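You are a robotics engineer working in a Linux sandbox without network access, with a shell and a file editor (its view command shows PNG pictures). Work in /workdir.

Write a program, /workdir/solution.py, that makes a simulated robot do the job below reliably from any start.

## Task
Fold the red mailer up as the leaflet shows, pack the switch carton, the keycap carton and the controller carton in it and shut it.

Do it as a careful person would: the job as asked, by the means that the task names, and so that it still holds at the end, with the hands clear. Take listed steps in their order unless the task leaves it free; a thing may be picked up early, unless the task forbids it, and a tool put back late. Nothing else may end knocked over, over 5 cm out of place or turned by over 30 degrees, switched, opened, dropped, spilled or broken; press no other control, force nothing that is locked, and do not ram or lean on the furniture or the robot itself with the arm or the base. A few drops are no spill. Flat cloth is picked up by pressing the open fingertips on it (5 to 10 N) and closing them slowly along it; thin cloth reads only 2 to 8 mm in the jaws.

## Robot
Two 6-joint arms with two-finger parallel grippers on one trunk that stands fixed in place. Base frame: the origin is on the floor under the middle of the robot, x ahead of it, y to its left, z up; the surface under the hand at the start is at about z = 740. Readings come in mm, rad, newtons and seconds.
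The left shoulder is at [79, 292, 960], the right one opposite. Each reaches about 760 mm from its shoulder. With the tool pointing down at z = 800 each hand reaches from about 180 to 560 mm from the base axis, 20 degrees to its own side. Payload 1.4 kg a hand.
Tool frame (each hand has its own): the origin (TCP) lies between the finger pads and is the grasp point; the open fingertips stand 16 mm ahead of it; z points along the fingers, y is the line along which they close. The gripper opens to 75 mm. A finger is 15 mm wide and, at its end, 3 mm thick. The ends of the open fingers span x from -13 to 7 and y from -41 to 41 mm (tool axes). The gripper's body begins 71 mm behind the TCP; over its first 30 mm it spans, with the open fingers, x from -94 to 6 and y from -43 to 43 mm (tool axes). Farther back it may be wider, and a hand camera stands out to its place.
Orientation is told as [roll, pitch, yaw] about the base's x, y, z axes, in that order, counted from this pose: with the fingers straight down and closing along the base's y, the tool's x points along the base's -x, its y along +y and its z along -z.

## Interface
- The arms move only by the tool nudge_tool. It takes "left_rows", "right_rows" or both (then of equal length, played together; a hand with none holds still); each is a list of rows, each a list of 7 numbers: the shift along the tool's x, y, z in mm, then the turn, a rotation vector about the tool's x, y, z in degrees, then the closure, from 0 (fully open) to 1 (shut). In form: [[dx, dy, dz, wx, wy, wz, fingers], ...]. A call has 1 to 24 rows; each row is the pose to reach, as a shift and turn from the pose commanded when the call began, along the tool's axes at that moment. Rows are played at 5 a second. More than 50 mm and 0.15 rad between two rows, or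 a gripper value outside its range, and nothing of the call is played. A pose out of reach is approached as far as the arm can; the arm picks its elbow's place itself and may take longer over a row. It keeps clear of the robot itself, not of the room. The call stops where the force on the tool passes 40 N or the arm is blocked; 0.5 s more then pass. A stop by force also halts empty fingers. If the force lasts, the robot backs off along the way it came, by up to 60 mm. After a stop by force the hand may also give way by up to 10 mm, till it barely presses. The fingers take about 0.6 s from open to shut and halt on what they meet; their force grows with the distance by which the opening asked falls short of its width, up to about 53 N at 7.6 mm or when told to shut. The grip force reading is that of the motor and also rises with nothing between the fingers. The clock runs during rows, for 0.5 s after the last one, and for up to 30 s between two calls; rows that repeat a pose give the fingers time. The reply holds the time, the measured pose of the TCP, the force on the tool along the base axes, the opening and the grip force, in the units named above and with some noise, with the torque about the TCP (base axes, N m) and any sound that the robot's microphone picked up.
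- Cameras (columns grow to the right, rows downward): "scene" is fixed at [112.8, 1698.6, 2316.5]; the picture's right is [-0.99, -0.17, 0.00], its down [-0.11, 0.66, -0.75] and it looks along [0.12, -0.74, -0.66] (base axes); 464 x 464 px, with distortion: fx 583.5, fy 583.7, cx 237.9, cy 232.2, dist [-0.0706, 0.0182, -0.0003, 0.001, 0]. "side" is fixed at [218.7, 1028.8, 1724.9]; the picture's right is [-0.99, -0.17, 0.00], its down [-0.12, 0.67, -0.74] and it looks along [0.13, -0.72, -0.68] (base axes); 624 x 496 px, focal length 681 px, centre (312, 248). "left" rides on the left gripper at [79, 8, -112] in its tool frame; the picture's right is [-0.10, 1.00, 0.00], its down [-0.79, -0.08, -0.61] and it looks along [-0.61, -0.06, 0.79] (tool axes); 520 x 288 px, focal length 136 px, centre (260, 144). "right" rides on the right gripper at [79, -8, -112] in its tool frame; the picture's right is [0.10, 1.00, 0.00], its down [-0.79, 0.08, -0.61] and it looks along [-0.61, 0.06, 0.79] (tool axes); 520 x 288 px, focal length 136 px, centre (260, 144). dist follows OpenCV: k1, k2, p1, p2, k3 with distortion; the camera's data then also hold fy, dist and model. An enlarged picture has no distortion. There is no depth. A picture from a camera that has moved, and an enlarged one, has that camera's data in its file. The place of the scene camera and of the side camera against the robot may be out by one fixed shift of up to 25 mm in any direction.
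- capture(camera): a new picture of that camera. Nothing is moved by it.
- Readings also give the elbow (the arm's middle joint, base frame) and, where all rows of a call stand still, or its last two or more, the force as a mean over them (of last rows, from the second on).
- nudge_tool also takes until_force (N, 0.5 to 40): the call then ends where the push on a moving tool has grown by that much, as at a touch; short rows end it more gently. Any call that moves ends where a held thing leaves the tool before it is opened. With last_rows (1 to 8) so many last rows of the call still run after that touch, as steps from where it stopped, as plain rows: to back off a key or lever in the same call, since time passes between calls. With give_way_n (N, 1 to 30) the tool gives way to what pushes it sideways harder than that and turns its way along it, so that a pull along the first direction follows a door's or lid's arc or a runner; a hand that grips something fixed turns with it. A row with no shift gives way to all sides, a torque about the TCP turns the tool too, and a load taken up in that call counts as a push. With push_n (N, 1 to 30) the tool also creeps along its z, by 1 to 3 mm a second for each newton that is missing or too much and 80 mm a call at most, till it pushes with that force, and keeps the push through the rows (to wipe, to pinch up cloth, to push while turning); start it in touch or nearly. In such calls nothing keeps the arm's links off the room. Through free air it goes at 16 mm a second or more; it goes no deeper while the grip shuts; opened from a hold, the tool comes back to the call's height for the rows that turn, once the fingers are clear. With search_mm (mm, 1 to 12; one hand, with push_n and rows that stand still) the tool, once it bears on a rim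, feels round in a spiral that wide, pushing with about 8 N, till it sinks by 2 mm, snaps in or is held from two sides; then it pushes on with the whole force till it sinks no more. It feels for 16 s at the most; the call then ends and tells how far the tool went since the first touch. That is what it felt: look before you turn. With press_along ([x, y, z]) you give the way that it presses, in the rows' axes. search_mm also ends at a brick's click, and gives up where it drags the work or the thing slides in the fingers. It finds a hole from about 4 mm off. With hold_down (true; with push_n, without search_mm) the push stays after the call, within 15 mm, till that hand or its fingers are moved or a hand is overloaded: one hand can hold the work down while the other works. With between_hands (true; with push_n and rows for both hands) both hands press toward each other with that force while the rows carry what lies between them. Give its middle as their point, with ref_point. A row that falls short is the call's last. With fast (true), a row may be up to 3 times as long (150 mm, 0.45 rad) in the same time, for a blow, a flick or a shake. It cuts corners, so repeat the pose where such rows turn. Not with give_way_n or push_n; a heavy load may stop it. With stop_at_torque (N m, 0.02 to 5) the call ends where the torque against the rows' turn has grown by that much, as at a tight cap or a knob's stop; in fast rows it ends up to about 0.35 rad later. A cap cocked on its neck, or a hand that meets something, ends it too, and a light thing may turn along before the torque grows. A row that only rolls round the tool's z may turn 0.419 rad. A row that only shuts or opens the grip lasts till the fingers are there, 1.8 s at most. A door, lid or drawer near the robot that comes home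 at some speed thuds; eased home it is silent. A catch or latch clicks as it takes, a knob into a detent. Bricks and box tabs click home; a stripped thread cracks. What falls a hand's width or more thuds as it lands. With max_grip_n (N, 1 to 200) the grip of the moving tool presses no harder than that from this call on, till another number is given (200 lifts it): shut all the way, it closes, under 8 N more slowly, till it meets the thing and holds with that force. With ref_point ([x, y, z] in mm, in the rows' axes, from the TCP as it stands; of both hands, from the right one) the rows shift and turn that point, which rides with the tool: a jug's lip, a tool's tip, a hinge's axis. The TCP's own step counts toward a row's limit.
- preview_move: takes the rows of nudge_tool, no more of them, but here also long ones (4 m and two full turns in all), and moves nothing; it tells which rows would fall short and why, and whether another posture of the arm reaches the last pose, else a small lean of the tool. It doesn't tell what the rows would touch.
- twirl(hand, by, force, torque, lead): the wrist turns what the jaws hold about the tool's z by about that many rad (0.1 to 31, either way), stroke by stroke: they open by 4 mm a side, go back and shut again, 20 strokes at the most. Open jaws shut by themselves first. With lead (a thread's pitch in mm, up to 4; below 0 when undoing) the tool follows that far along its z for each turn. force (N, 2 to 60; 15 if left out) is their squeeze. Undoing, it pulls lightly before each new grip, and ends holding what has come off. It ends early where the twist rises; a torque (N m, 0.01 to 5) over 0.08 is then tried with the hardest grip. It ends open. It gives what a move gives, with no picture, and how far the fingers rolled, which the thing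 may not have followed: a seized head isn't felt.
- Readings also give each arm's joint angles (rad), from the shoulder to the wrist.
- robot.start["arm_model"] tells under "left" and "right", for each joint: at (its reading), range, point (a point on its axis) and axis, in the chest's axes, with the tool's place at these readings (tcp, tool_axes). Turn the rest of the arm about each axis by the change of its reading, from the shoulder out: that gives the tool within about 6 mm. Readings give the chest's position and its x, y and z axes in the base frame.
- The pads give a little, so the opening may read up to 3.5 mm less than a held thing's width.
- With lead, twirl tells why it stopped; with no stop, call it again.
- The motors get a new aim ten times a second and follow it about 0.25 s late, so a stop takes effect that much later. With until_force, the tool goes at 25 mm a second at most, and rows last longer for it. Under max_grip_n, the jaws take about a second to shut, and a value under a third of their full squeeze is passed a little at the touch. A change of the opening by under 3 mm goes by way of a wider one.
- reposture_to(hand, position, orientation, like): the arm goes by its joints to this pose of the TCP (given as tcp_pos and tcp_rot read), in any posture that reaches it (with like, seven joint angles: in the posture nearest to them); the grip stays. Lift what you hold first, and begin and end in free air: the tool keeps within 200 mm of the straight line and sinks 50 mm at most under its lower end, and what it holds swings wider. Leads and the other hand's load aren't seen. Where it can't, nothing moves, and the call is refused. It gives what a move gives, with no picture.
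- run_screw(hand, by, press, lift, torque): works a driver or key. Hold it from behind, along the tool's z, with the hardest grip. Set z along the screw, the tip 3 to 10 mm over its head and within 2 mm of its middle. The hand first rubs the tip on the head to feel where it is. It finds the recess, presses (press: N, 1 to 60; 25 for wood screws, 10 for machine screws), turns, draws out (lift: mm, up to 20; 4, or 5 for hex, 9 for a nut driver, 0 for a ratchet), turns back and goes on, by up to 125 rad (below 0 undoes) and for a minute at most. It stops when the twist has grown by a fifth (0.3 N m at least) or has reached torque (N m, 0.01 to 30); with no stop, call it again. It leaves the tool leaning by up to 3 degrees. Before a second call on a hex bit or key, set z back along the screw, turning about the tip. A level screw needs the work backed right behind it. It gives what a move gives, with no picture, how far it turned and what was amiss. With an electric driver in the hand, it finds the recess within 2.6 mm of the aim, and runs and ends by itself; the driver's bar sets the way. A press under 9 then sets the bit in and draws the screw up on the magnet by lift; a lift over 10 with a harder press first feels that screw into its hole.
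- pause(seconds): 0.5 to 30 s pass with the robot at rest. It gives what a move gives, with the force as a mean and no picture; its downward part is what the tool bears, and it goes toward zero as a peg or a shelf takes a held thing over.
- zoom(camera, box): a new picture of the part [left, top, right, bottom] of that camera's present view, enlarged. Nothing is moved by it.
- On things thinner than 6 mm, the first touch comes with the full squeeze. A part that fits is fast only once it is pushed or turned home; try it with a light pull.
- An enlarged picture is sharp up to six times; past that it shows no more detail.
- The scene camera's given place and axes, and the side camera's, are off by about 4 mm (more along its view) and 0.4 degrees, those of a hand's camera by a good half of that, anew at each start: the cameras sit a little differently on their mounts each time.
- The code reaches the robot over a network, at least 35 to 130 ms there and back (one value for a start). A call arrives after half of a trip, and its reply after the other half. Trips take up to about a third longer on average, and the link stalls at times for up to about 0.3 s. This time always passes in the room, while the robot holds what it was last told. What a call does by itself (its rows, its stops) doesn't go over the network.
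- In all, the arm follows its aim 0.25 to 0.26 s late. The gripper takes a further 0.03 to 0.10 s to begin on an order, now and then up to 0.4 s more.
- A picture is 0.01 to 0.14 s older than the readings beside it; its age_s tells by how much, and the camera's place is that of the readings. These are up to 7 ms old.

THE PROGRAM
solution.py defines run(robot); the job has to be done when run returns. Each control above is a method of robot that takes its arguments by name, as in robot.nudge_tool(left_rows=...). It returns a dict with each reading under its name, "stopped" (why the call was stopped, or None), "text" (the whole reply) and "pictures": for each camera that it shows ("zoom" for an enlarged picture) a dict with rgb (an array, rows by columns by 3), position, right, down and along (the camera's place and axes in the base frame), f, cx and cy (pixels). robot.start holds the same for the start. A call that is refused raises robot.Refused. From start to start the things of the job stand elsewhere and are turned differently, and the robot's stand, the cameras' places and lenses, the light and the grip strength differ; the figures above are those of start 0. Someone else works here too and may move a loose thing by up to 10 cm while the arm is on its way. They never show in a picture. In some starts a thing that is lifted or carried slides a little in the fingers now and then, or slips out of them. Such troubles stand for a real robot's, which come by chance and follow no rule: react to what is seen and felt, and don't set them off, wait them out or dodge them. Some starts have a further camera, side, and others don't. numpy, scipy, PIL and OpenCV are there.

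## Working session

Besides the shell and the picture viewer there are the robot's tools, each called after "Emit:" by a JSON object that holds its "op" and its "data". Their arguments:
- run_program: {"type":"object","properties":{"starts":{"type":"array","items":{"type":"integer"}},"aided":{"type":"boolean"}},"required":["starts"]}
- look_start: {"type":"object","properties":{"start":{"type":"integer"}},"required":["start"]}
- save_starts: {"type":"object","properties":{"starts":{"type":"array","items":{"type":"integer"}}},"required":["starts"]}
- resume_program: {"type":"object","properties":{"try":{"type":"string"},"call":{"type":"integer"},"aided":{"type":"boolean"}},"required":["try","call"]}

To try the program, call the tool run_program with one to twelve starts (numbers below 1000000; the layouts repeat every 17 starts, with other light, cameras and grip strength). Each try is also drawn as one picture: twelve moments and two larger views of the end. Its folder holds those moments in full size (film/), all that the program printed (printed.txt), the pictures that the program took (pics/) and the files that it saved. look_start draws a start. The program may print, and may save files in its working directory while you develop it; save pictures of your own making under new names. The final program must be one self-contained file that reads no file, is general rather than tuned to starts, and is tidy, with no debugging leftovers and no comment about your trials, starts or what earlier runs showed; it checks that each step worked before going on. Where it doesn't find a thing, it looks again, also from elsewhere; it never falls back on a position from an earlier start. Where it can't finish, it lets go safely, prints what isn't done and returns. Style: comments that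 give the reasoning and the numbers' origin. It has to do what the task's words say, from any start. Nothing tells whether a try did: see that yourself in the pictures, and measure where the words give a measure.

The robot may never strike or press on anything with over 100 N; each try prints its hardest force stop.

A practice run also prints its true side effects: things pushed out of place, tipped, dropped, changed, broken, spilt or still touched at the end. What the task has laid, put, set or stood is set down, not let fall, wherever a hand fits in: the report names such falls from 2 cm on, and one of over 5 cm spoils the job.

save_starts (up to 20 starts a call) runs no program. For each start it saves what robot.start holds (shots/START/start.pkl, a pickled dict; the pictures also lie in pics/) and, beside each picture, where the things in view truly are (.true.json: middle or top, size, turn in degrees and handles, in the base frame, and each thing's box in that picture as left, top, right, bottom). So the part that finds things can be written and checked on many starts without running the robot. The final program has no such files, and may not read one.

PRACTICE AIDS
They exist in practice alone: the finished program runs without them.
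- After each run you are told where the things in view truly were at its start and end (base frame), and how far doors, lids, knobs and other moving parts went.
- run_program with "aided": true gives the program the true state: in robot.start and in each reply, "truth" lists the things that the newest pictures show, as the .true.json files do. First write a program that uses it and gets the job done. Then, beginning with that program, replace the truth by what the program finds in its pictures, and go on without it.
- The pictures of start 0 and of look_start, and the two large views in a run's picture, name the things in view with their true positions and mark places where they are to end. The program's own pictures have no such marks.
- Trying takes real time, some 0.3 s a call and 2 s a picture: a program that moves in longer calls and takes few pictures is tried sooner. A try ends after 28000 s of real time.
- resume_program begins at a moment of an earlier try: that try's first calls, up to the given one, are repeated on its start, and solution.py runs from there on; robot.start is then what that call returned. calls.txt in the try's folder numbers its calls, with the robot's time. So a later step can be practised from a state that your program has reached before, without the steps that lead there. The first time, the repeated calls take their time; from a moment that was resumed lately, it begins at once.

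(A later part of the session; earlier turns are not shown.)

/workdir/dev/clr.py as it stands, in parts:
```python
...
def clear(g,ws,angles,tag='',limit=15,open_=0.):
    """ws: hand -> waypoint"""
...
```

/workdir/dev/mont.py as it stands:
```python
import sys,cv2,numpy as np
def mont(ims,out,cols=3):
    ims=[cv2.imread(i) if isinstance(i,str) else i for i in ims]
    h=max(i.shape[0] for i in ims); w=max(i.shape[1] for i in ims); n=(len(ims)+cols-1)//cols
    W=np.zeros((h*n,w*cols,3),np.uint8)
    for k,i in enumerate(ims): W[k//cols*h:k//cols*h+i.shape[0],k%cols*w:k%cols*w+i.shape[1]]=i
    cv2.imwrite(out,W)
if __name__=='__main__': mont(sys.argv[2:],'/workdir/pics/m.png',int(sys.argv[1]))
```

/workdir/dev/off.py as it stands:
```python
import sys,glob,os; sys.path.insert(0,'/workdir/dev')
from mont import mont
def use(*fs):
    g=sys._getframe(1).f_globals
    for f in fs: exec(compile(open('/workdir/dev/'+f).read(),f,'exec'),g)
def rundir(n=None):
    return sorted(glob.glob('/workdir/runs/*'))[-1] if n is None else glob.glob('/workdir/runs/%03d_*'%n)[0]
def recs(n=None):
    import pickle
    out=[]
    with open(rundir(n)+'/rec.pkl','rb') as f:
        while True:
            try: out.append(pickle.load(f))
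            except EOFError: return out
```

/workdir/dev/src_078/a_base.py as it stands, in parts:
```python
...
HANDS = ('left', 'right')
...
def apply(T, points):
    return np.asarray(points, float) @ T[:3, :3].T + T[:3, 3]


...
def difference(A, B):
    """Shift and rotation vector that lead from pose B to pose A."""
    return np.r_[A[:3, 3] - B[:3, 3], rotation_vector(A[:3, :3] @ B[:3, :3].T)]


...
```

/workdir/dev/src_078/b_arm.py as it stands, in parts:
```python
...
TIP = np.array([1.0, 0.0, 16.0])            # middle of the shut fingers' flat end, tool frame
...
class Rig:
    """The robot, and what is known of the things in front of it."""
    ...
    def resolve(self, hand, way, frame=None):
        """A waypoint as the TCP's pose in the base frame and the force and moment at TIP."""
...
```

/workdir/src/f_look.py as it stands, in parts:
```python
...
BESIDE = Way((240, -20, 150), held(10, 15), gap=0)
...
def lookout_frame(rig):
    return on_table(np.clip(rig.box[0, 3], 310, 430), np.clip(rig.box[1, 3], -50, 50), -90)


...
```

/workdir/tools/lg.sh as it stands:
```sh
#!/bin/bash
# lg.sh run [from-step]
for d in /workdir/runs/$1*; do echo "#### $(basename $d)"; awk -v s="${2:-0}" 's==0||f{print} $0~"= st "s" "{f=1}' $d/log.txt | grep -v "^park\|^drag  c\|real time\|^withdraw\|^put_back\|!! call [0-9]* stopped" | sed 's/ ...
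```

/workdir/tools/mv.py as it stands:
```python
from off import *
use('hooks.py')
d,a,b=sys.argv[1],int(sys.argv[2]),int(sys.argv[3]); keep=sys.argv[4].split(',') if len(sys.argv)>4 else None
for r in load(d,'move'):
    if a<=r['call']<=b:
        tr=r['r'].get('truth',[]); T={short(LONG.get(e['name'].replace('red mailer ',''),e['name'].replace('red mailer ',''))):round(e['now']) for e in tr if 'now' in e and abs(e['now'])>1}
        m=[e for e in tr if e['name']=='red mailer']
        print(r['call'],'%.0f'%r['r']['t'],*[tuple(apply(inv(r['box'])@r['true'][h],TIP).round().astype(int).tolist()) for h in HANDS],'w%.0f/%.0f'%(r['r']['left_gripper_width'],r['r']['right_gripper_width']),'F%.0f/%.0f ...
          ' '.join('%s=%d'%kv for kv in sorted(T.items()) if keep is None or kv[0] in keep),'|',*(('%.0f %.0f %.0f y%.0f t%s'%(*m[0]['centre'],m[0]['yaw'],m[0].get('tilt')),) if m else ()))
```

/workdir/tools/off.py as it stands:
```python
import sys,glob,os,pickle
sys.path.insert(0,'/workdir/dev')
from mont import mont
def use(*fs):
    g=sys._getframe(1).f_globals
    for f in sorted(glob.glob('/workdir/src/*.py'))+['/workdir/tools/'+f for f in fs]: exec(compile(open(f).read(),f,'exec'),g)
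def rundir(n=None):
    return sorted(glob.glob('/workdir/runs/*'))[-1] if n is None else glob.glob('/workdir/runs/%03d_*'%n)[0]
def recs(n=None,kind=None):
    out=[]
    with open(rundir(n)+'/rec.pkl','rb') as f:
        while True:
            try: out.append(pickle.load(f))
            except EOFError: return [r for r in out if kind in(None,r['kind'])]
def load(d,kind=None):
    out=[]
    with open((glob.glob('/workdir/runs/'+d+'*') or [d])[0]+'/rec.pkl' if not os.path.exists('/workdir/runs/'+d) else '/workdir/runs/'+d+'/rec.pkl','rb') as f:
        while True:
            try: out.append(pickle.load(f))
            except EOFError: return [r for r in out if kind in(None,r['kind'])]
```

```bash
cd /workdir; sed -i 's#for d in /workdir/runs/$1\*; do#D=/workdir/runs/$1; [ -d $D ] || D="$D*"; for d in $D; do#' tools/lg.sh; tools/lg.sh 080_start1 3; python3 tools/mv.py 080_start9 181 188 front,back,lfe,lbe;  python3 tools/mv.py 080_start9 201 219 front,back,lfe,lbe,ro,rt,ri,rw | cut -c1-150; python3 tools/mv.py 080_start0 179 197 front,back,rt,ri | cut -c1-150
```

```text
#### 080_start1
 > c78 [0.001 @291 -20 -88 
lift_back  c90  > c93 [0.003 @289 -18 -89 back=76/78? rw=10/9 [st4 > c99 [0.004 @429 0 -90 back=69/78?
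XX start_front  call 102 stopped in row 11 (right hand): the held thing left the tool;) > c116 [0.004 @428 1 -90 front=5/6? back=72/74? lid=3/1? rw=10/9
start_front  c125  > c132 [0.002 @450 9 -98 front=29/30? back=68/69? rw=9/8 [st5 > c138 [0.003 @435 2 -93 
raise_front  c143  > c150 [0.004 @435 3 -92 front=82/83? back=68/69? [st6
raise_back  c155  > c162 [0.007 @434 3 -92 front=83/83? back=80/81? [st7
fold_ears right c172  > c179 [0.008 @436 2 -93 front=77/77? back=71/71? rfe=87/90 rbe=80/82 [st8
fold_ears left c189  > c196 [0.004 @436 -2 -92 front=79/79? back=64/64? lfe=85/78 lbe=70/62? [st9
roll_side right c217  > c224 [0.009 @438 -1 -94 front=84/85? back=80/81? lfe=85/78 lbe=70/62? ro=51/51 rbe=90/82
XX roll_side right call 242 stopped in row 3 (right hand):  40 N > c255 [0.009 @441 -6 -95 front=84/84? back=80/80? lfe=85/78 lbe=70/62? ro=50/52 rbe=90/81 > c261 [0.013 @427 1 -91 lfe=85/78 lbe=70/62
XX roll_side right call 271 stopped in row 2 (right hand):  40 N > c284 [0.011 @424 12 -96 front=84/84? back=80/78? lfe=85/78 lbe=70/62 ro=46/50 rbe=90/81 > c290 [0.019 @417 2 -94 lfe=85/78 lbe=70/62 
roll_side right c317  > c324 [0.011 @419 1 -93 front=84/89? back=80/81? lfe=85/78 lbe=70/56? ro=50/52 rbe=90/82

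181 356 (-94, 1, 1) (240, -17, 150) w30/0 F20/1 back=70 front=80 lbe=83 lfe=82 | 434 -4 741 y-91 t0
182 361 (-95, 2, 2) (51, -66, 41) w30/0 F20/0 back=70 front=84 lbe=83 lfe=82 | 434 -4 741 y-91 t0
183 364 (-95, 2, 2) (240, 19, 107) w30/0 F18/-0 back=70 front=84 lbe=83 lfe=82 | 434 -4 741 y-91 t0
184 368 (-95, 3, 2) (240, 20, 109) w30/0 F19/0 back=81 front=84 lbe=83 lfe=82 | 431 -4 741 y-92 t0
185 370 (-96, 6, 9) (240, 19, 109) w30/0 F-1/0 back=81 front=84 lbe=83 lfe=82 | 431 -4 741 y-92 t0
186 373 (-95, 8, 13) (240, 19, 109) w3/0 F1/-0 back=81 front=84 lbe=89 lfe=89 | 435 0 742 y-90 t0
187 375 (-93, 14, 8) (239, 19, 109) w2/0 F1/0 back=88 front=88 lbe=89 lfe=89 | 443 -4 742 y-89 t1
188 377 (-92, 12, 8) (240, 19, 109) w33/0 F0/0 back=81 front=84 lbe=83 lfe=82 | 443 -5 741 y-89 t0
201 400 (-97, -5, 2) (240, -31, 149) w30/0 F20/0 back=80 front=84 lbe=83 lfe=82 rw=6 | 444 -6 741 y-90 t0
202 405 (-97, -6, 2) (51, -66, 43) w30/0 F20/-1 back=80 front=84 lbe=83 lfe=82 | 444 -6 741 y-90 t0
203 408 (-97, -6, 2) (240, 17, 109) w30/0 F20/0 back=80 front=84 lbe=83 lfe=82 | 444 -6 741 y-90 t0
204 412 (-97, -6, 2) (242, 18, 110) w30/0 F21/-1 back=81 front=84 lbe=83 lfe=82 | 443 -6 741 y-90 t0
205 414 (-95, 0, 8) (241, 18, 109) w30/0 F1/0 back=81 front=84 lbe=83 lfe=82 | 443 -6 741 y-90 t0
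206 417 (-94, 0, 8) (241, 18, 109) w2/0 F-0/-0 back=81 front=84 lbe=83 lfe=89 | 442 -3 742 y-91 t0
207 419 (-97, -4, 3) (241, 18, 110) w3/0 F21/0 back=80 front=85 lbe=82 lfe=89 | 442 -2 741 y-91 t0
208 420 (-97, -4, 3) (241, 18, 110) w2/0 F20/1 back=80 front=85 lbe=83 lfe=89 | 442 -2 741 y-91 t0
209 424 (-96, 0, 6) (245, -9, 14) w2/0 F9/0 back=80 front=85 lbe=82 lfe=89 | 442 -2 752 y-91 t7
210 425 (-97, 0, 6) (197, -10, 9) w2/0 F8/-2 back=80 front=85 lbe=82 lfe=89 | 442 -2 752 y-91 t7
211 426 (-94, -5, 2) (193, -10, 18) w2/0 F22/-0 back=80 front=85 lbe=84 lfe=89 ri=6 ro=11 rt=6 | 442 -2 741 y-91 t0
212 428 (-96, -5, 2) (101, -11, 42) w2/0 F21/-0 front=85 lbe=83 lfe=90 ri=5 ro=76 rt=6 | 443 0 741 y-91 t0
213 433 (-96, -5, 2) (70, -9, 33) w2/42 F20/2 front=85 lbe=83 lfe=90 ri=62 ro=88 rt=73 | 443 0 741 y-91 t0
214 435 (-96, -5, 2) (77, -2, 16) w2/32 F20/1 front=85 lbe=83 lfe=90 ri=89 ro=89 rt=68 | 443 0 741 y-91 t0
215 437 (-96, -5, 2) (87, -1, 15) w2/8 F20/2 front=85 lbe=83 lfe=90 ri=112 ro=90 rt=68 | 443 0 741 y-91 t0
216 438 (-96, -5, 2) (86, -1, 15) w2/10 F19/1 front=85 lbe=83 lfe=90 ri=113 ro=90 rt=67 | 444 0 741 y-90 t0
217 439 (-96, -4, 2) (85, -5, 9) w2/10 F21/8 front=85 lbe=83 lfe=90 ri=117 ro=90 rt=62 | 444 0 741 y-90 t0
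218 440 (-96, -4, 2) (84, -9, 6) w2/9 F20/21 front=85 lbe=83 lfe=90 ri=117 ro=90 rt=62 | 444 0 741 y-90 t0
219 442 (-96, -4, 2) (84, -9, 3) w2/11 F20/22 front=85 lbe=83 lfe=90 ri=117 ro=90 rt=62 | 444 0 741 y-90 t0
179 355 (-95, 0, 0) (238, -22, 150) w30/0 F18/-1 back=70 front=79 | 434 -6 741 y-90 t0
180 361 (-93, 1, 1) (49, -66, 40) w30/0 F19/1 back=70 front=84 | 434 -6 741 y-90 t0
181 363 (-93, 1, 1) (242, 21, 110) w30/0 F19/0 back=70 front=84 | 434 -6 741 y-90 t0
182 368 (-94, 1, 1) (241, 22, 108) w30/0 F18/0 back=81 front=84 | 431 -7 741 y-92 t0
183 370 (-95, 7, 9) (241, 21, 108) w29/0 F-0/-1 back=81 front=84 | 432 -7 741 y-92 t0
184 373 (-94, 8, 11) (241, 21, 108) w3/0 F1/1 back=80 front=83 | 436 -3 742 y-90 t0
185 375 (-94, 2, 2) (241, 21, 108) w3/0 F18/0 back=83 front=85 | 436 -4 741 y-90 t0
186 376 (-94, 2, 2) (241, 21, 108) w2/0 F18/-0 back=83 front=85 | 436 -4 741 y-90 t0
187 380 (-96, 5, 5) (243, -10, 12) w2/0 F6/1 back=83 front=85 | 436 -3 753 y-90 t7
188 381 (-96, 5, 5) (194, -10, 8) w2/0 F7/-2 back=83 front=85 | 436 -3 753 y-90 t7
189 383 (-93, 1, 2) (191, -11, 18) w2/0 F21/-1 back=83 front=85 ri=6 rt=6 | 436 -4 741 y-89 t0
190 385 (-94, 0, 1) (99, -12, 40) w2/0 F20/-1 ri=2 rt=3 | 436 -3 741 y-89 t0
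191 390 (-94, 1, 1) (70, -9, 35) w2/43 F19/2 front=85 ri=42 rt=88 | 436 -3 741 y-89 t0
192 391 (-94, 1, 1) (76, -2, 17) w2/32 F20/3 front=85 ri=67 rt=88 | 436 -3 741 y-89 t0
193 393 (-94, 1, 1) (88, -1, 17) w2/9 F19/3 front=85 ri=111 rt=69 | 436 -3 741 y-89 t0
194 394 (-93, 1, 1) (87, -3, 16) w2/10 F20/1 front=85 ri=108 rt=73 | 436 -3 741 y-89 t0
195 395 (-93, 1, 1) (86, -5, 12) w2/10 F19/9 front=85 ri=103 rt=77 | 436 -3 741 y-89 t0
196 396 (-94, 1, 1) (86, -8, 8) w2/10 F18/19 front=85 ri=101 rt=80 | 436 -3 741 y-89 t0
197 400 (-93, 1, 2) (130, -48, 113) w2/26 F20/-0 back=83 front=85 rt=78 | 436 -3 741 y-89 t0
```

```bash
cd /workdir/tools; cat > o1.py <<'EOF'
from off import *
use('hooks.py')
class R: pass
for d in sys.argv[1].split(','):
    M=load(d,'move'); S={r['call'] for r in load(d,'shot') if r['tag']=='look'}; print(d); acc=[]
    def flush():
        if acc: print('   n',len(acc),'L',np.mean(acc,0)[:6].round(1),'R',np.mean(acc,0)[6:].round(1),'sd',np.std(acc,0).round(1)[[0,1,2,6,7,8]])
        acc.clear()
    for r in M:
        if r['r']['stopped']: flush(); print('  stop',r['call'],r['r']['stopped'][:70])
        if r['call']+1 in S:
            rig=R(); rig.box=r['box']; e=[]
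            for h in HANDS:
                T=Rig.resolve(rig,h,BESIDE,lookout_frame(rig)).pose
                e+=[*(apply(r['true'][h],TIP)-apply(T,TIP)),*np.degrees(difference(r['true'][h],T)[3:])]
            if np.abs(e).max()<25: acc.append(e)
    flush()
EOF
python3 o1.py 080_start9,080_start15,080_start1,080_start7,080_start0
```

```text
080_start9
   n 13 L [-0.9 -0.2 -0.4  0.   0.  -0. ] R [-0.5 -0.4  0.4 -0.   0.   0. ] sd [1.2 1.1 0.8 0.7 0.8 1.4]
  stop 187 stopped in row 5 (left hand): the force on the tool passed its limit a
   n 2 L [-3.1  0.2 -2.1  0.5  1.8 -0.7] R [-0.7 -0.7 -0.1  0.   0.1  0.2] sd [0.9 0.4 0.  0.1 0.2 0.1]
  stop 246 stopped in row 3 (right hand): the arm was blocked; the commanded pose
   n 15 L [-0.6 -0.5 -3.2  0.3  1.3 -0.9] R [-2.5 -1.7 -7.7 -0.9  1.8  0.7] sd [0.8 0.9 0.9 1.7 1.1 0.9]
080_start15
   n 13 L [0.1 0.7 0.4 0.1 0.  0.1] R [-0.4  0.7 -0.3  0.   0.   0.1] sd [0.6 0.8 1.  0.6 0.8 0.9]
  stop 268 stopped in row 5 (left hand): the force on the tool passed its limit a
   n 4 L [-1.   3.4 -2.5  0.3  1.5 -0.1] R [-0.3 -0.6 -0.9  0.   0.1  0.1] sd [0.5 0.2 1.3 0.4 0.7 0.7]
  stop 350 stopped in row 6 (right hand): the held thing left the tool; the comma
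080_start1
   n 6 L [ 0.5  0.1  0.2 -0.2 -0.2  0. ] R [ 0.5 -0.2  0.3  0.1 -0.  -0.1] sd [1.3 0.5 1.  1.1 0.9 0.9]
  stop 102 stopped in row 11 (right hand): the held thing left the tool; the comm
   n 8 L [-3.   3.6 -2.3  1.7  1.8  0.2] R [-0.5 -0.  -0.8 -0.1  0.   0.1] sd [0.6 0.9 1.  0.5 0.6 1. ]
  stop 242 stopped in row 3 (right hand): the force on the tool passed its limit 
   n 2 L [-1.5  1.1  1.6  0.9  1.6 -0.4] R [-2.3 -2.9 -4.8 -0.6  1.3  0.2] sd [0.4 1.  0.8 0.9 0.6 0.8]
  stop 271 stopped in row 2 (right hand): the force on the tool passed its limit 
   n 4 L [-0.7  0.9 -1.5  0.2  0.7  0. ] R [ 0.3 -0.  -5.1 -0.8  1.1 -0.4] sd [0.9 1.9 0.9 1.5 0.6 0.7]
080_start7
   n 27 L [-0.8  0.4 -0.5  0.   0.   0.1] R [-0.2 -0.6 -0.3 -0.1 -0.  -0. ] sd [0.8 1.1 1.3 1.1 1.3 1.3]
080_start0
   n 21 L [-1.2 -0.1 -0.7 -0.   0.2  0. ] R [-0.2 -0.6 -0.  -0.   0.1 -0. ] sd [1.5 1.1 1.3 1.6 1.1 1.4]
  stop 347 stopped in row 9 (left hand): the held thing left the tool; the comman
   n 15 L [-1.2 -0.4 -0.3  0.   0.2 -0. ] R [-0.7 -0.7 -0.3 -0.1  0.2 -0. ] sd [1.  1.7 1.2 1.5 1.8 1.1]
```

```bash
cd /workdir; python3 tools/mv.py 080_start0 322 357 front,back,lid,tuck,lw,rw | cut -c1-150; grep -n "" runs/080_start0/calls.txt | sed -n '345,348p' | cut -c1-200; ls runs/080_start0/pics | wc -l;  ls runs/080_start0/pics | grep -v json | sed -n '/^34[4-9]/p' | tr '\n' ' '
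```

```text
322 612 (-112, 68, 120) (55, 77, 179) w44/45 F-0/0 back=83 lid=-1 lw=-2 rw=4 | 435 -5 741 y-88 t0
323 614 (-113, 68, 121) (56, 76, 180) w2/2 F1/0 rw=4 | 436 -5 742 y-88 t0
324 619 (-113, 77, 118) (59, 63, 161) w2/2 F2/2 lid=-1 rw=4 tuck=91 | 436 -6 745 y-89 t4
326 623 (-112, 67, 119) (58, 58, 176) w2/2 F2/-0 rw=4 tuck=52 | 436 -6 742 y-89 t0
327 625 (-162, 73, 145) (128, 38, 194) w22/22 F1/-0 rw=4 tuck=50 | 436 -6 741 y-88 t0
328 630 (-240, -9, 152) (240, -30, 150) w1/0 F-0/-1 rw=4 | 436 -6 741 y-88 t0
331 636 (-113, 65, 118) (111, 64, 121) w45/46 F-1/-1 rw=4 | 436 -6 741 y-88 t0
332 638 (-113, 65, 122) (111, 64, 122) w2/2 F0/-0 lw=-2 rw=4 | 436 -6 742 y-88 t0
333 642 (-83, 35, 123) (82, 35, 124) w2/2 F0/2 lw=90 rw=90 tuck=50 | 437 -5 742 y-89 t0
334 644 (-82, 5, 110) (82, 5, 110) w2/2 F5/3 lw=91 rw=90 | 436 -6 741 y-89 t0
335 645 (-83, 5, 110) (82, 5, 109) w3/3 F4/5 lw=90 rw=90 | 436 -6 741 y-89 t0
336 646 (-81, -9, 96) (81, -8, 95) w3/3 F6/6 lw=91 rw=90 | 436 -6 741 y-89 t0
337 652 (-14, -5, 168) (82, -8, 95) w26/3 F-0/5 back=91 front=85 lid=27 lw=84 rw=90 tuck=46 | 437 -6 741 y-89 t0
338 654 (-13, 1, 151) (82, -8, 95) w29/3 F4/2 front=85 lid=27 lw=84 rw=90 tuck=46 | 437 -6 741 y-89 t0
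339 655 (-14, 2, 150) (82, -64, 102) w29/14 F3/-3 front=85 lid=26 lw=84 rw=82 tuck=52 | 436 -6 741 y-89 t0
340 658 (-12, -9, 138) (111, -31, 104) w29/0 F5/-0 front=85 lid=29 lw=85 rw=82 tuck=88 | 436 -6 741 y-89 t0
341 661 (-12, -11, 138) (92, -18, 60) w29/0 F5/20 front=85 lid=30 lw=85 rw=83 tuck=86 | 436 -6 741 y-89 t0
342 664 (0, -4, 116) (91, -18, 59) w35/0 F4/20 front=85 lid=29 lw=85 rw=83 tuck=131 | 434 -5 741 y-88 t0
343 666 (1, 0, 107) (91, -18, 59) w40/0 F5/20 front=85 lid=30 lw=86 rw=83 tuck=144 | 434 -5 741 y-88 t0
344 669 (3, -6, 89) (91, -18, 59) w61/0 F16/20 back=91 front=85 lid=25 lw=81 rw=80 tuck=106 | 434 -5 741 y-88 t0
346 675 (-9, -22, 108) (88, -22, 60) w61/0 F-3/21 back=91 lid=12 lw=59 rw=76 tuck=111 | 407 1 744 y-74 t2
347 678 (-4, -44, 116) (114, -31, 168) w59/0 F-0/-0 back=91 front=85 lid=9 lw=50 rw=52 tuck=79 | 378 4 743 y-87 t1
348 679 (-4, -45, 116) (115, -31, 168) w75/0 F1/-0 back=91 front=85 lid=10 lw=50 rw=52 tuck=76 | 378 4 741 y-87 t0
349 680 (-55, -45, 179) (115, -31, 168) w75/0 F-1/-0 lid=10 lw=50 rw=52 tuck=76 | 378 4 741 y-87 t0
350 682 (-55, -45, 179) (115, -31, 168) w75/0 F-1/-1 lid=10 lw=50 rw=52 tuck=76 | 378 4 741 y-87 t0
351 683 (-55, -45, 179) (145, -47, 242) w75/0 F-1/-1 back=91 front=85 lid=10 lw=50 rw=52 tuck=76 | 378 4 741 y-87 t0
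352 688 (-240, -15, 149) (145, -47, 242) w75/0 F-1/1 lid=10 lw=50 rw=52 tuck=76 | 378 4 741 y-87 t0
353 690 (-240, -15, 149) (240, -28, 147) w75/0 F0/0 lw=50 rw=52 | 378 4 741 y-87 t0
354 694 (-241, -14, 149) (240, -28, 147) w0/0 F-1/1 lw=50 rw=52 | 378 4 741 y-87 t0
357 699 (-86, -18, 86) (99, -20, 97) w0/0 F20/28 lw=63 rw=56 tuck=76 | 399 -13 741 y-90 t0
345:345 673.4 s pause
346:346 674.9 s nudge_tool
347:347 677.8 s nudge_tool
348:348 679.4 s nudge_tool
254
346_left.png 347_right.png 349_zoom.png 
```

```bash
cd /workdir; ls -t dev/*.py | head -30 | tr '\n' ' '; grep -ln "on_ridge\|def shut" dev/*.py; ls runs/080_start0/pics | grep -v json | sed -n '/^33[0-9]/p' | tr '\n' ' '; ls runs/080_start0/film
```

```text
dev/t.py dev/e28_shut.py dev/e27.py dev/lid.py dev/dry.py dev/arm.py dev/a13.py dev/x.py dev/side.py dev/e26.py dev/e23.py dev/e24.py dev/e25.py dev/steps.py dev/e22.py dev/c2.py dev/c1.py dev/e21.py dev/e20.py dev/e19.py dev/b2.py dev/e18.py dev/e16.py dev/b5.py dev/e17.py dev/b3.py dev/e15.py dev/b4.py dev/e14.py dev/clr.py 00_0s.png
01_37s.png
02_66s.png
03_105s.png
04_133s.png
05_197s.png
06_263s.png
07_375s.png
08_465s.png
09_644s.png
10_758s.png
11_852s.png
```

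```bash
cd /workdir; cat dev/lid.py | cut -c1-220; cat dev/e28_shut.py | cut -c1-220
```

```text
def flat_grip(e):
    z=np.array([-np.cos(np.radians(e)),-np.sin(np.radians(e)),0]); R=axes(z,[0,0,1])
    return z,R if R[1,0]<0 else axes(z,[0,0,-1])
def sym(g,*ws,**k): return both(g,'right',ws,ws,**k)
def jaws(g,hs,v,N,n=4):
    return g.play({h:[(g.arm[h].aim,g.arm[h].push)]*n for h in hs},{h:v for h in hs},max_grip_n=N)
def rp(g,tag): peek(g,(0,0,90),130); log(tag,loc(g,'left'),felt(g,'left'),g.r['left_gripper_width'],g.r['right_gripper_width']); st(g,'right','   ')
def wing(g,w,out=0,D=0,e=28,**fold):
    z,R=flat_grip(e); P=panel_poses({**g.fold,'wingR':w,**fold})['wingR']; return (apply(P,[113,172,1.5]-out*z),P[:3,:3]@R,(0,0,-D),TIP)
def fold_tuck(g,h,top=93,e=22,hold=2):
    z,R=flat_grip(e); o=OTHER[h]
    def K(t,lid=0,out=0,F=0):
        P=panel_poses({**g.fold,'tuck':t,'lid':lid})['tuck']
        return (apply(P,[57,234,1.5]-out*z),P[:3,:3]@R,(0,F,0),TIP)
    both(g,h,[((200,20,190),held(40,0,60),O,TIP,45),K(0,0,75),K(0,0,35),K(0)],[((200,10,160),held(35,0,60),O,TIP,45),wing(g,0,55),wing(g,0,25),wing(g,0)]); jaws(g,HANDS,1,40); rp(g,'pinched')
    ts=np.linspace(0,top,7)[1:]; lids=-6*(ts/top)**2
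    together(g,h,[(K(t,l,0,min(1,t/20)),wing(g,0,0,3,lid=l)) for t,l in zip(ts,lids)]); show(g,0,tuck=top,lid=-6); rp(g,'tuck top')
    if hold: g.call('pause',seconds=hold)
    t=top*.56
    together(g,h,[(K((top+t)/2,-3),wing(g,0,0,3,lid=-3)),(K(t),wing(g,0,0,3))]); g.fold['tuck']=t
    go(g,h,(*K(t),22),K(t,0,35),K(t,0,75),(*wing(g,5,55),45),wing(g,5,25),wing(g,5)); jaws(g,[h],1,30); rp(g,'both wings')
def carry(g,alpha=54,N=6):
    b0=g.fold['back']
    sym(g,*[wing(g,w,0,2) for w in(20,40,60,78,91)]); g.fold.update(wingR=90,wingL=90); show(g,0)
    def C(a,out=0,D=3,F=1):
        s=(97-a)/(97-alpha); b=b0+(89-b0)*min(1,2*s); p,R,_,pt=wing(g,91,out,D,28+max(0,97-a-23),back=b,lid=180-a-b)
        return (p,R,(0,-F,-D),pt)
    sym(g,*[C(a) for a in(90,82,75)]); rp(g,75)
    jaws(g,HANDS,1,N,2)
    sym(g,*[C(a) for a in(70,65,60,alpha)]); g.fold.update(back=89,lid=91-alpha); show(g,0); rp(g,alpha)
    return C
def vee(g,a,t,N=2,up=0,r=37,r1=27,u=15,lean=58,more=0):
    P=panel_poses({**g.fold,'lid':180-g.fold['back']-a,'tuck':t}); A=apply(P['lid'],[u,209.6-r1,0]); B=apply(P['tuck'],[u,209.6+r,0])
    d=A-B; w=np.linalg.norm(d); R=rx(np.degrees(np.arctan2(d[2],d[1]))); n=R[:,2]
    return ((A+B)/2+up*n+more/2*-R[:,1],R@held(lean,0,90),-N*n,(4,0,16),w+more)
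def ridge(g,a,D,up=0,t=55):
    p,R,_,pt,w=vee(g,a,t,0,0,r=18,r1=12,lean=np.interp(a,[35,60],[40,58]))
    return (p+[0,0,up],R,(0,0,-D),pt,w)
def run(robot):
    g=restore(robot); h='left'; pin=((90,-20,62),held(22,12,0))
    def V(a,t,up=0,more=0,M=170):
        r=np.interp(t,[55,118],[40,33]); r1=np.interp(t,[50,110],[25,31])
        p,R,_,pt,w=vee(g,a,t,0,0,r=r,r1=r1,u=5,lean=np.interp(t/2-a,[-30,10],[58,40]),more=more)
        N2=163*np.clip((t-52)/41,0,1)/r; e=np.radians(t-a); b=np.radians(a); N1=max(0,M-N2*(r+99.6*np.cos(np.radians(t))))/(99.6-r1)
        return (p+[0,0,up],R,(0,N2*np.sin(e)-N1*np.sin(b),-N2*np.cos(e)-N1*np.cos(b)),pt,w)
    def S(a,pitch,w,N,up=0):
        b=np.radians(a); return (on_panel(g,'lid',(5,209.6-31,0),lid=90-a)+[0,0,up],rx(pitch)@held(40,0,90),(0,-N*np.sin(b),-N*np.cos(b)),(4,-w/2,16),w)
    go(g,h,V(45,55,5,-20,0),V(45,55,2,M=60),V(45,55,M=100),V(45,65),V(45,80),V(45,95),V(45,107),V(45,118)); rp(g,118); g.save('vee')
    go(g,h,V(40,118,M=260),V(35,118,M=260),V(31,118,M=260)); rp(g,31)
    go(g,h,V(27,116,M=260),V(22,112,M=260)); rp(g,22); g.save('in')
    go(g,h,S(21,20,48,4),S(19,5,60,5)); rp(g,'open')
    go(g,h,S(10,3,60,7),S(0,0,60,8),S(-2,0,60,9)); rp(g,'shut'); g.call('pause',seconds=3)
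    go(g,h,S(0,0,60,0),S(0,0,60,0,15),S(0,0,60,0,50)); go(g,'right',*pin_up(*pin)); home(g); rp(g,'free'); g.call('pause',seconds=10); rp(g,'free')
```

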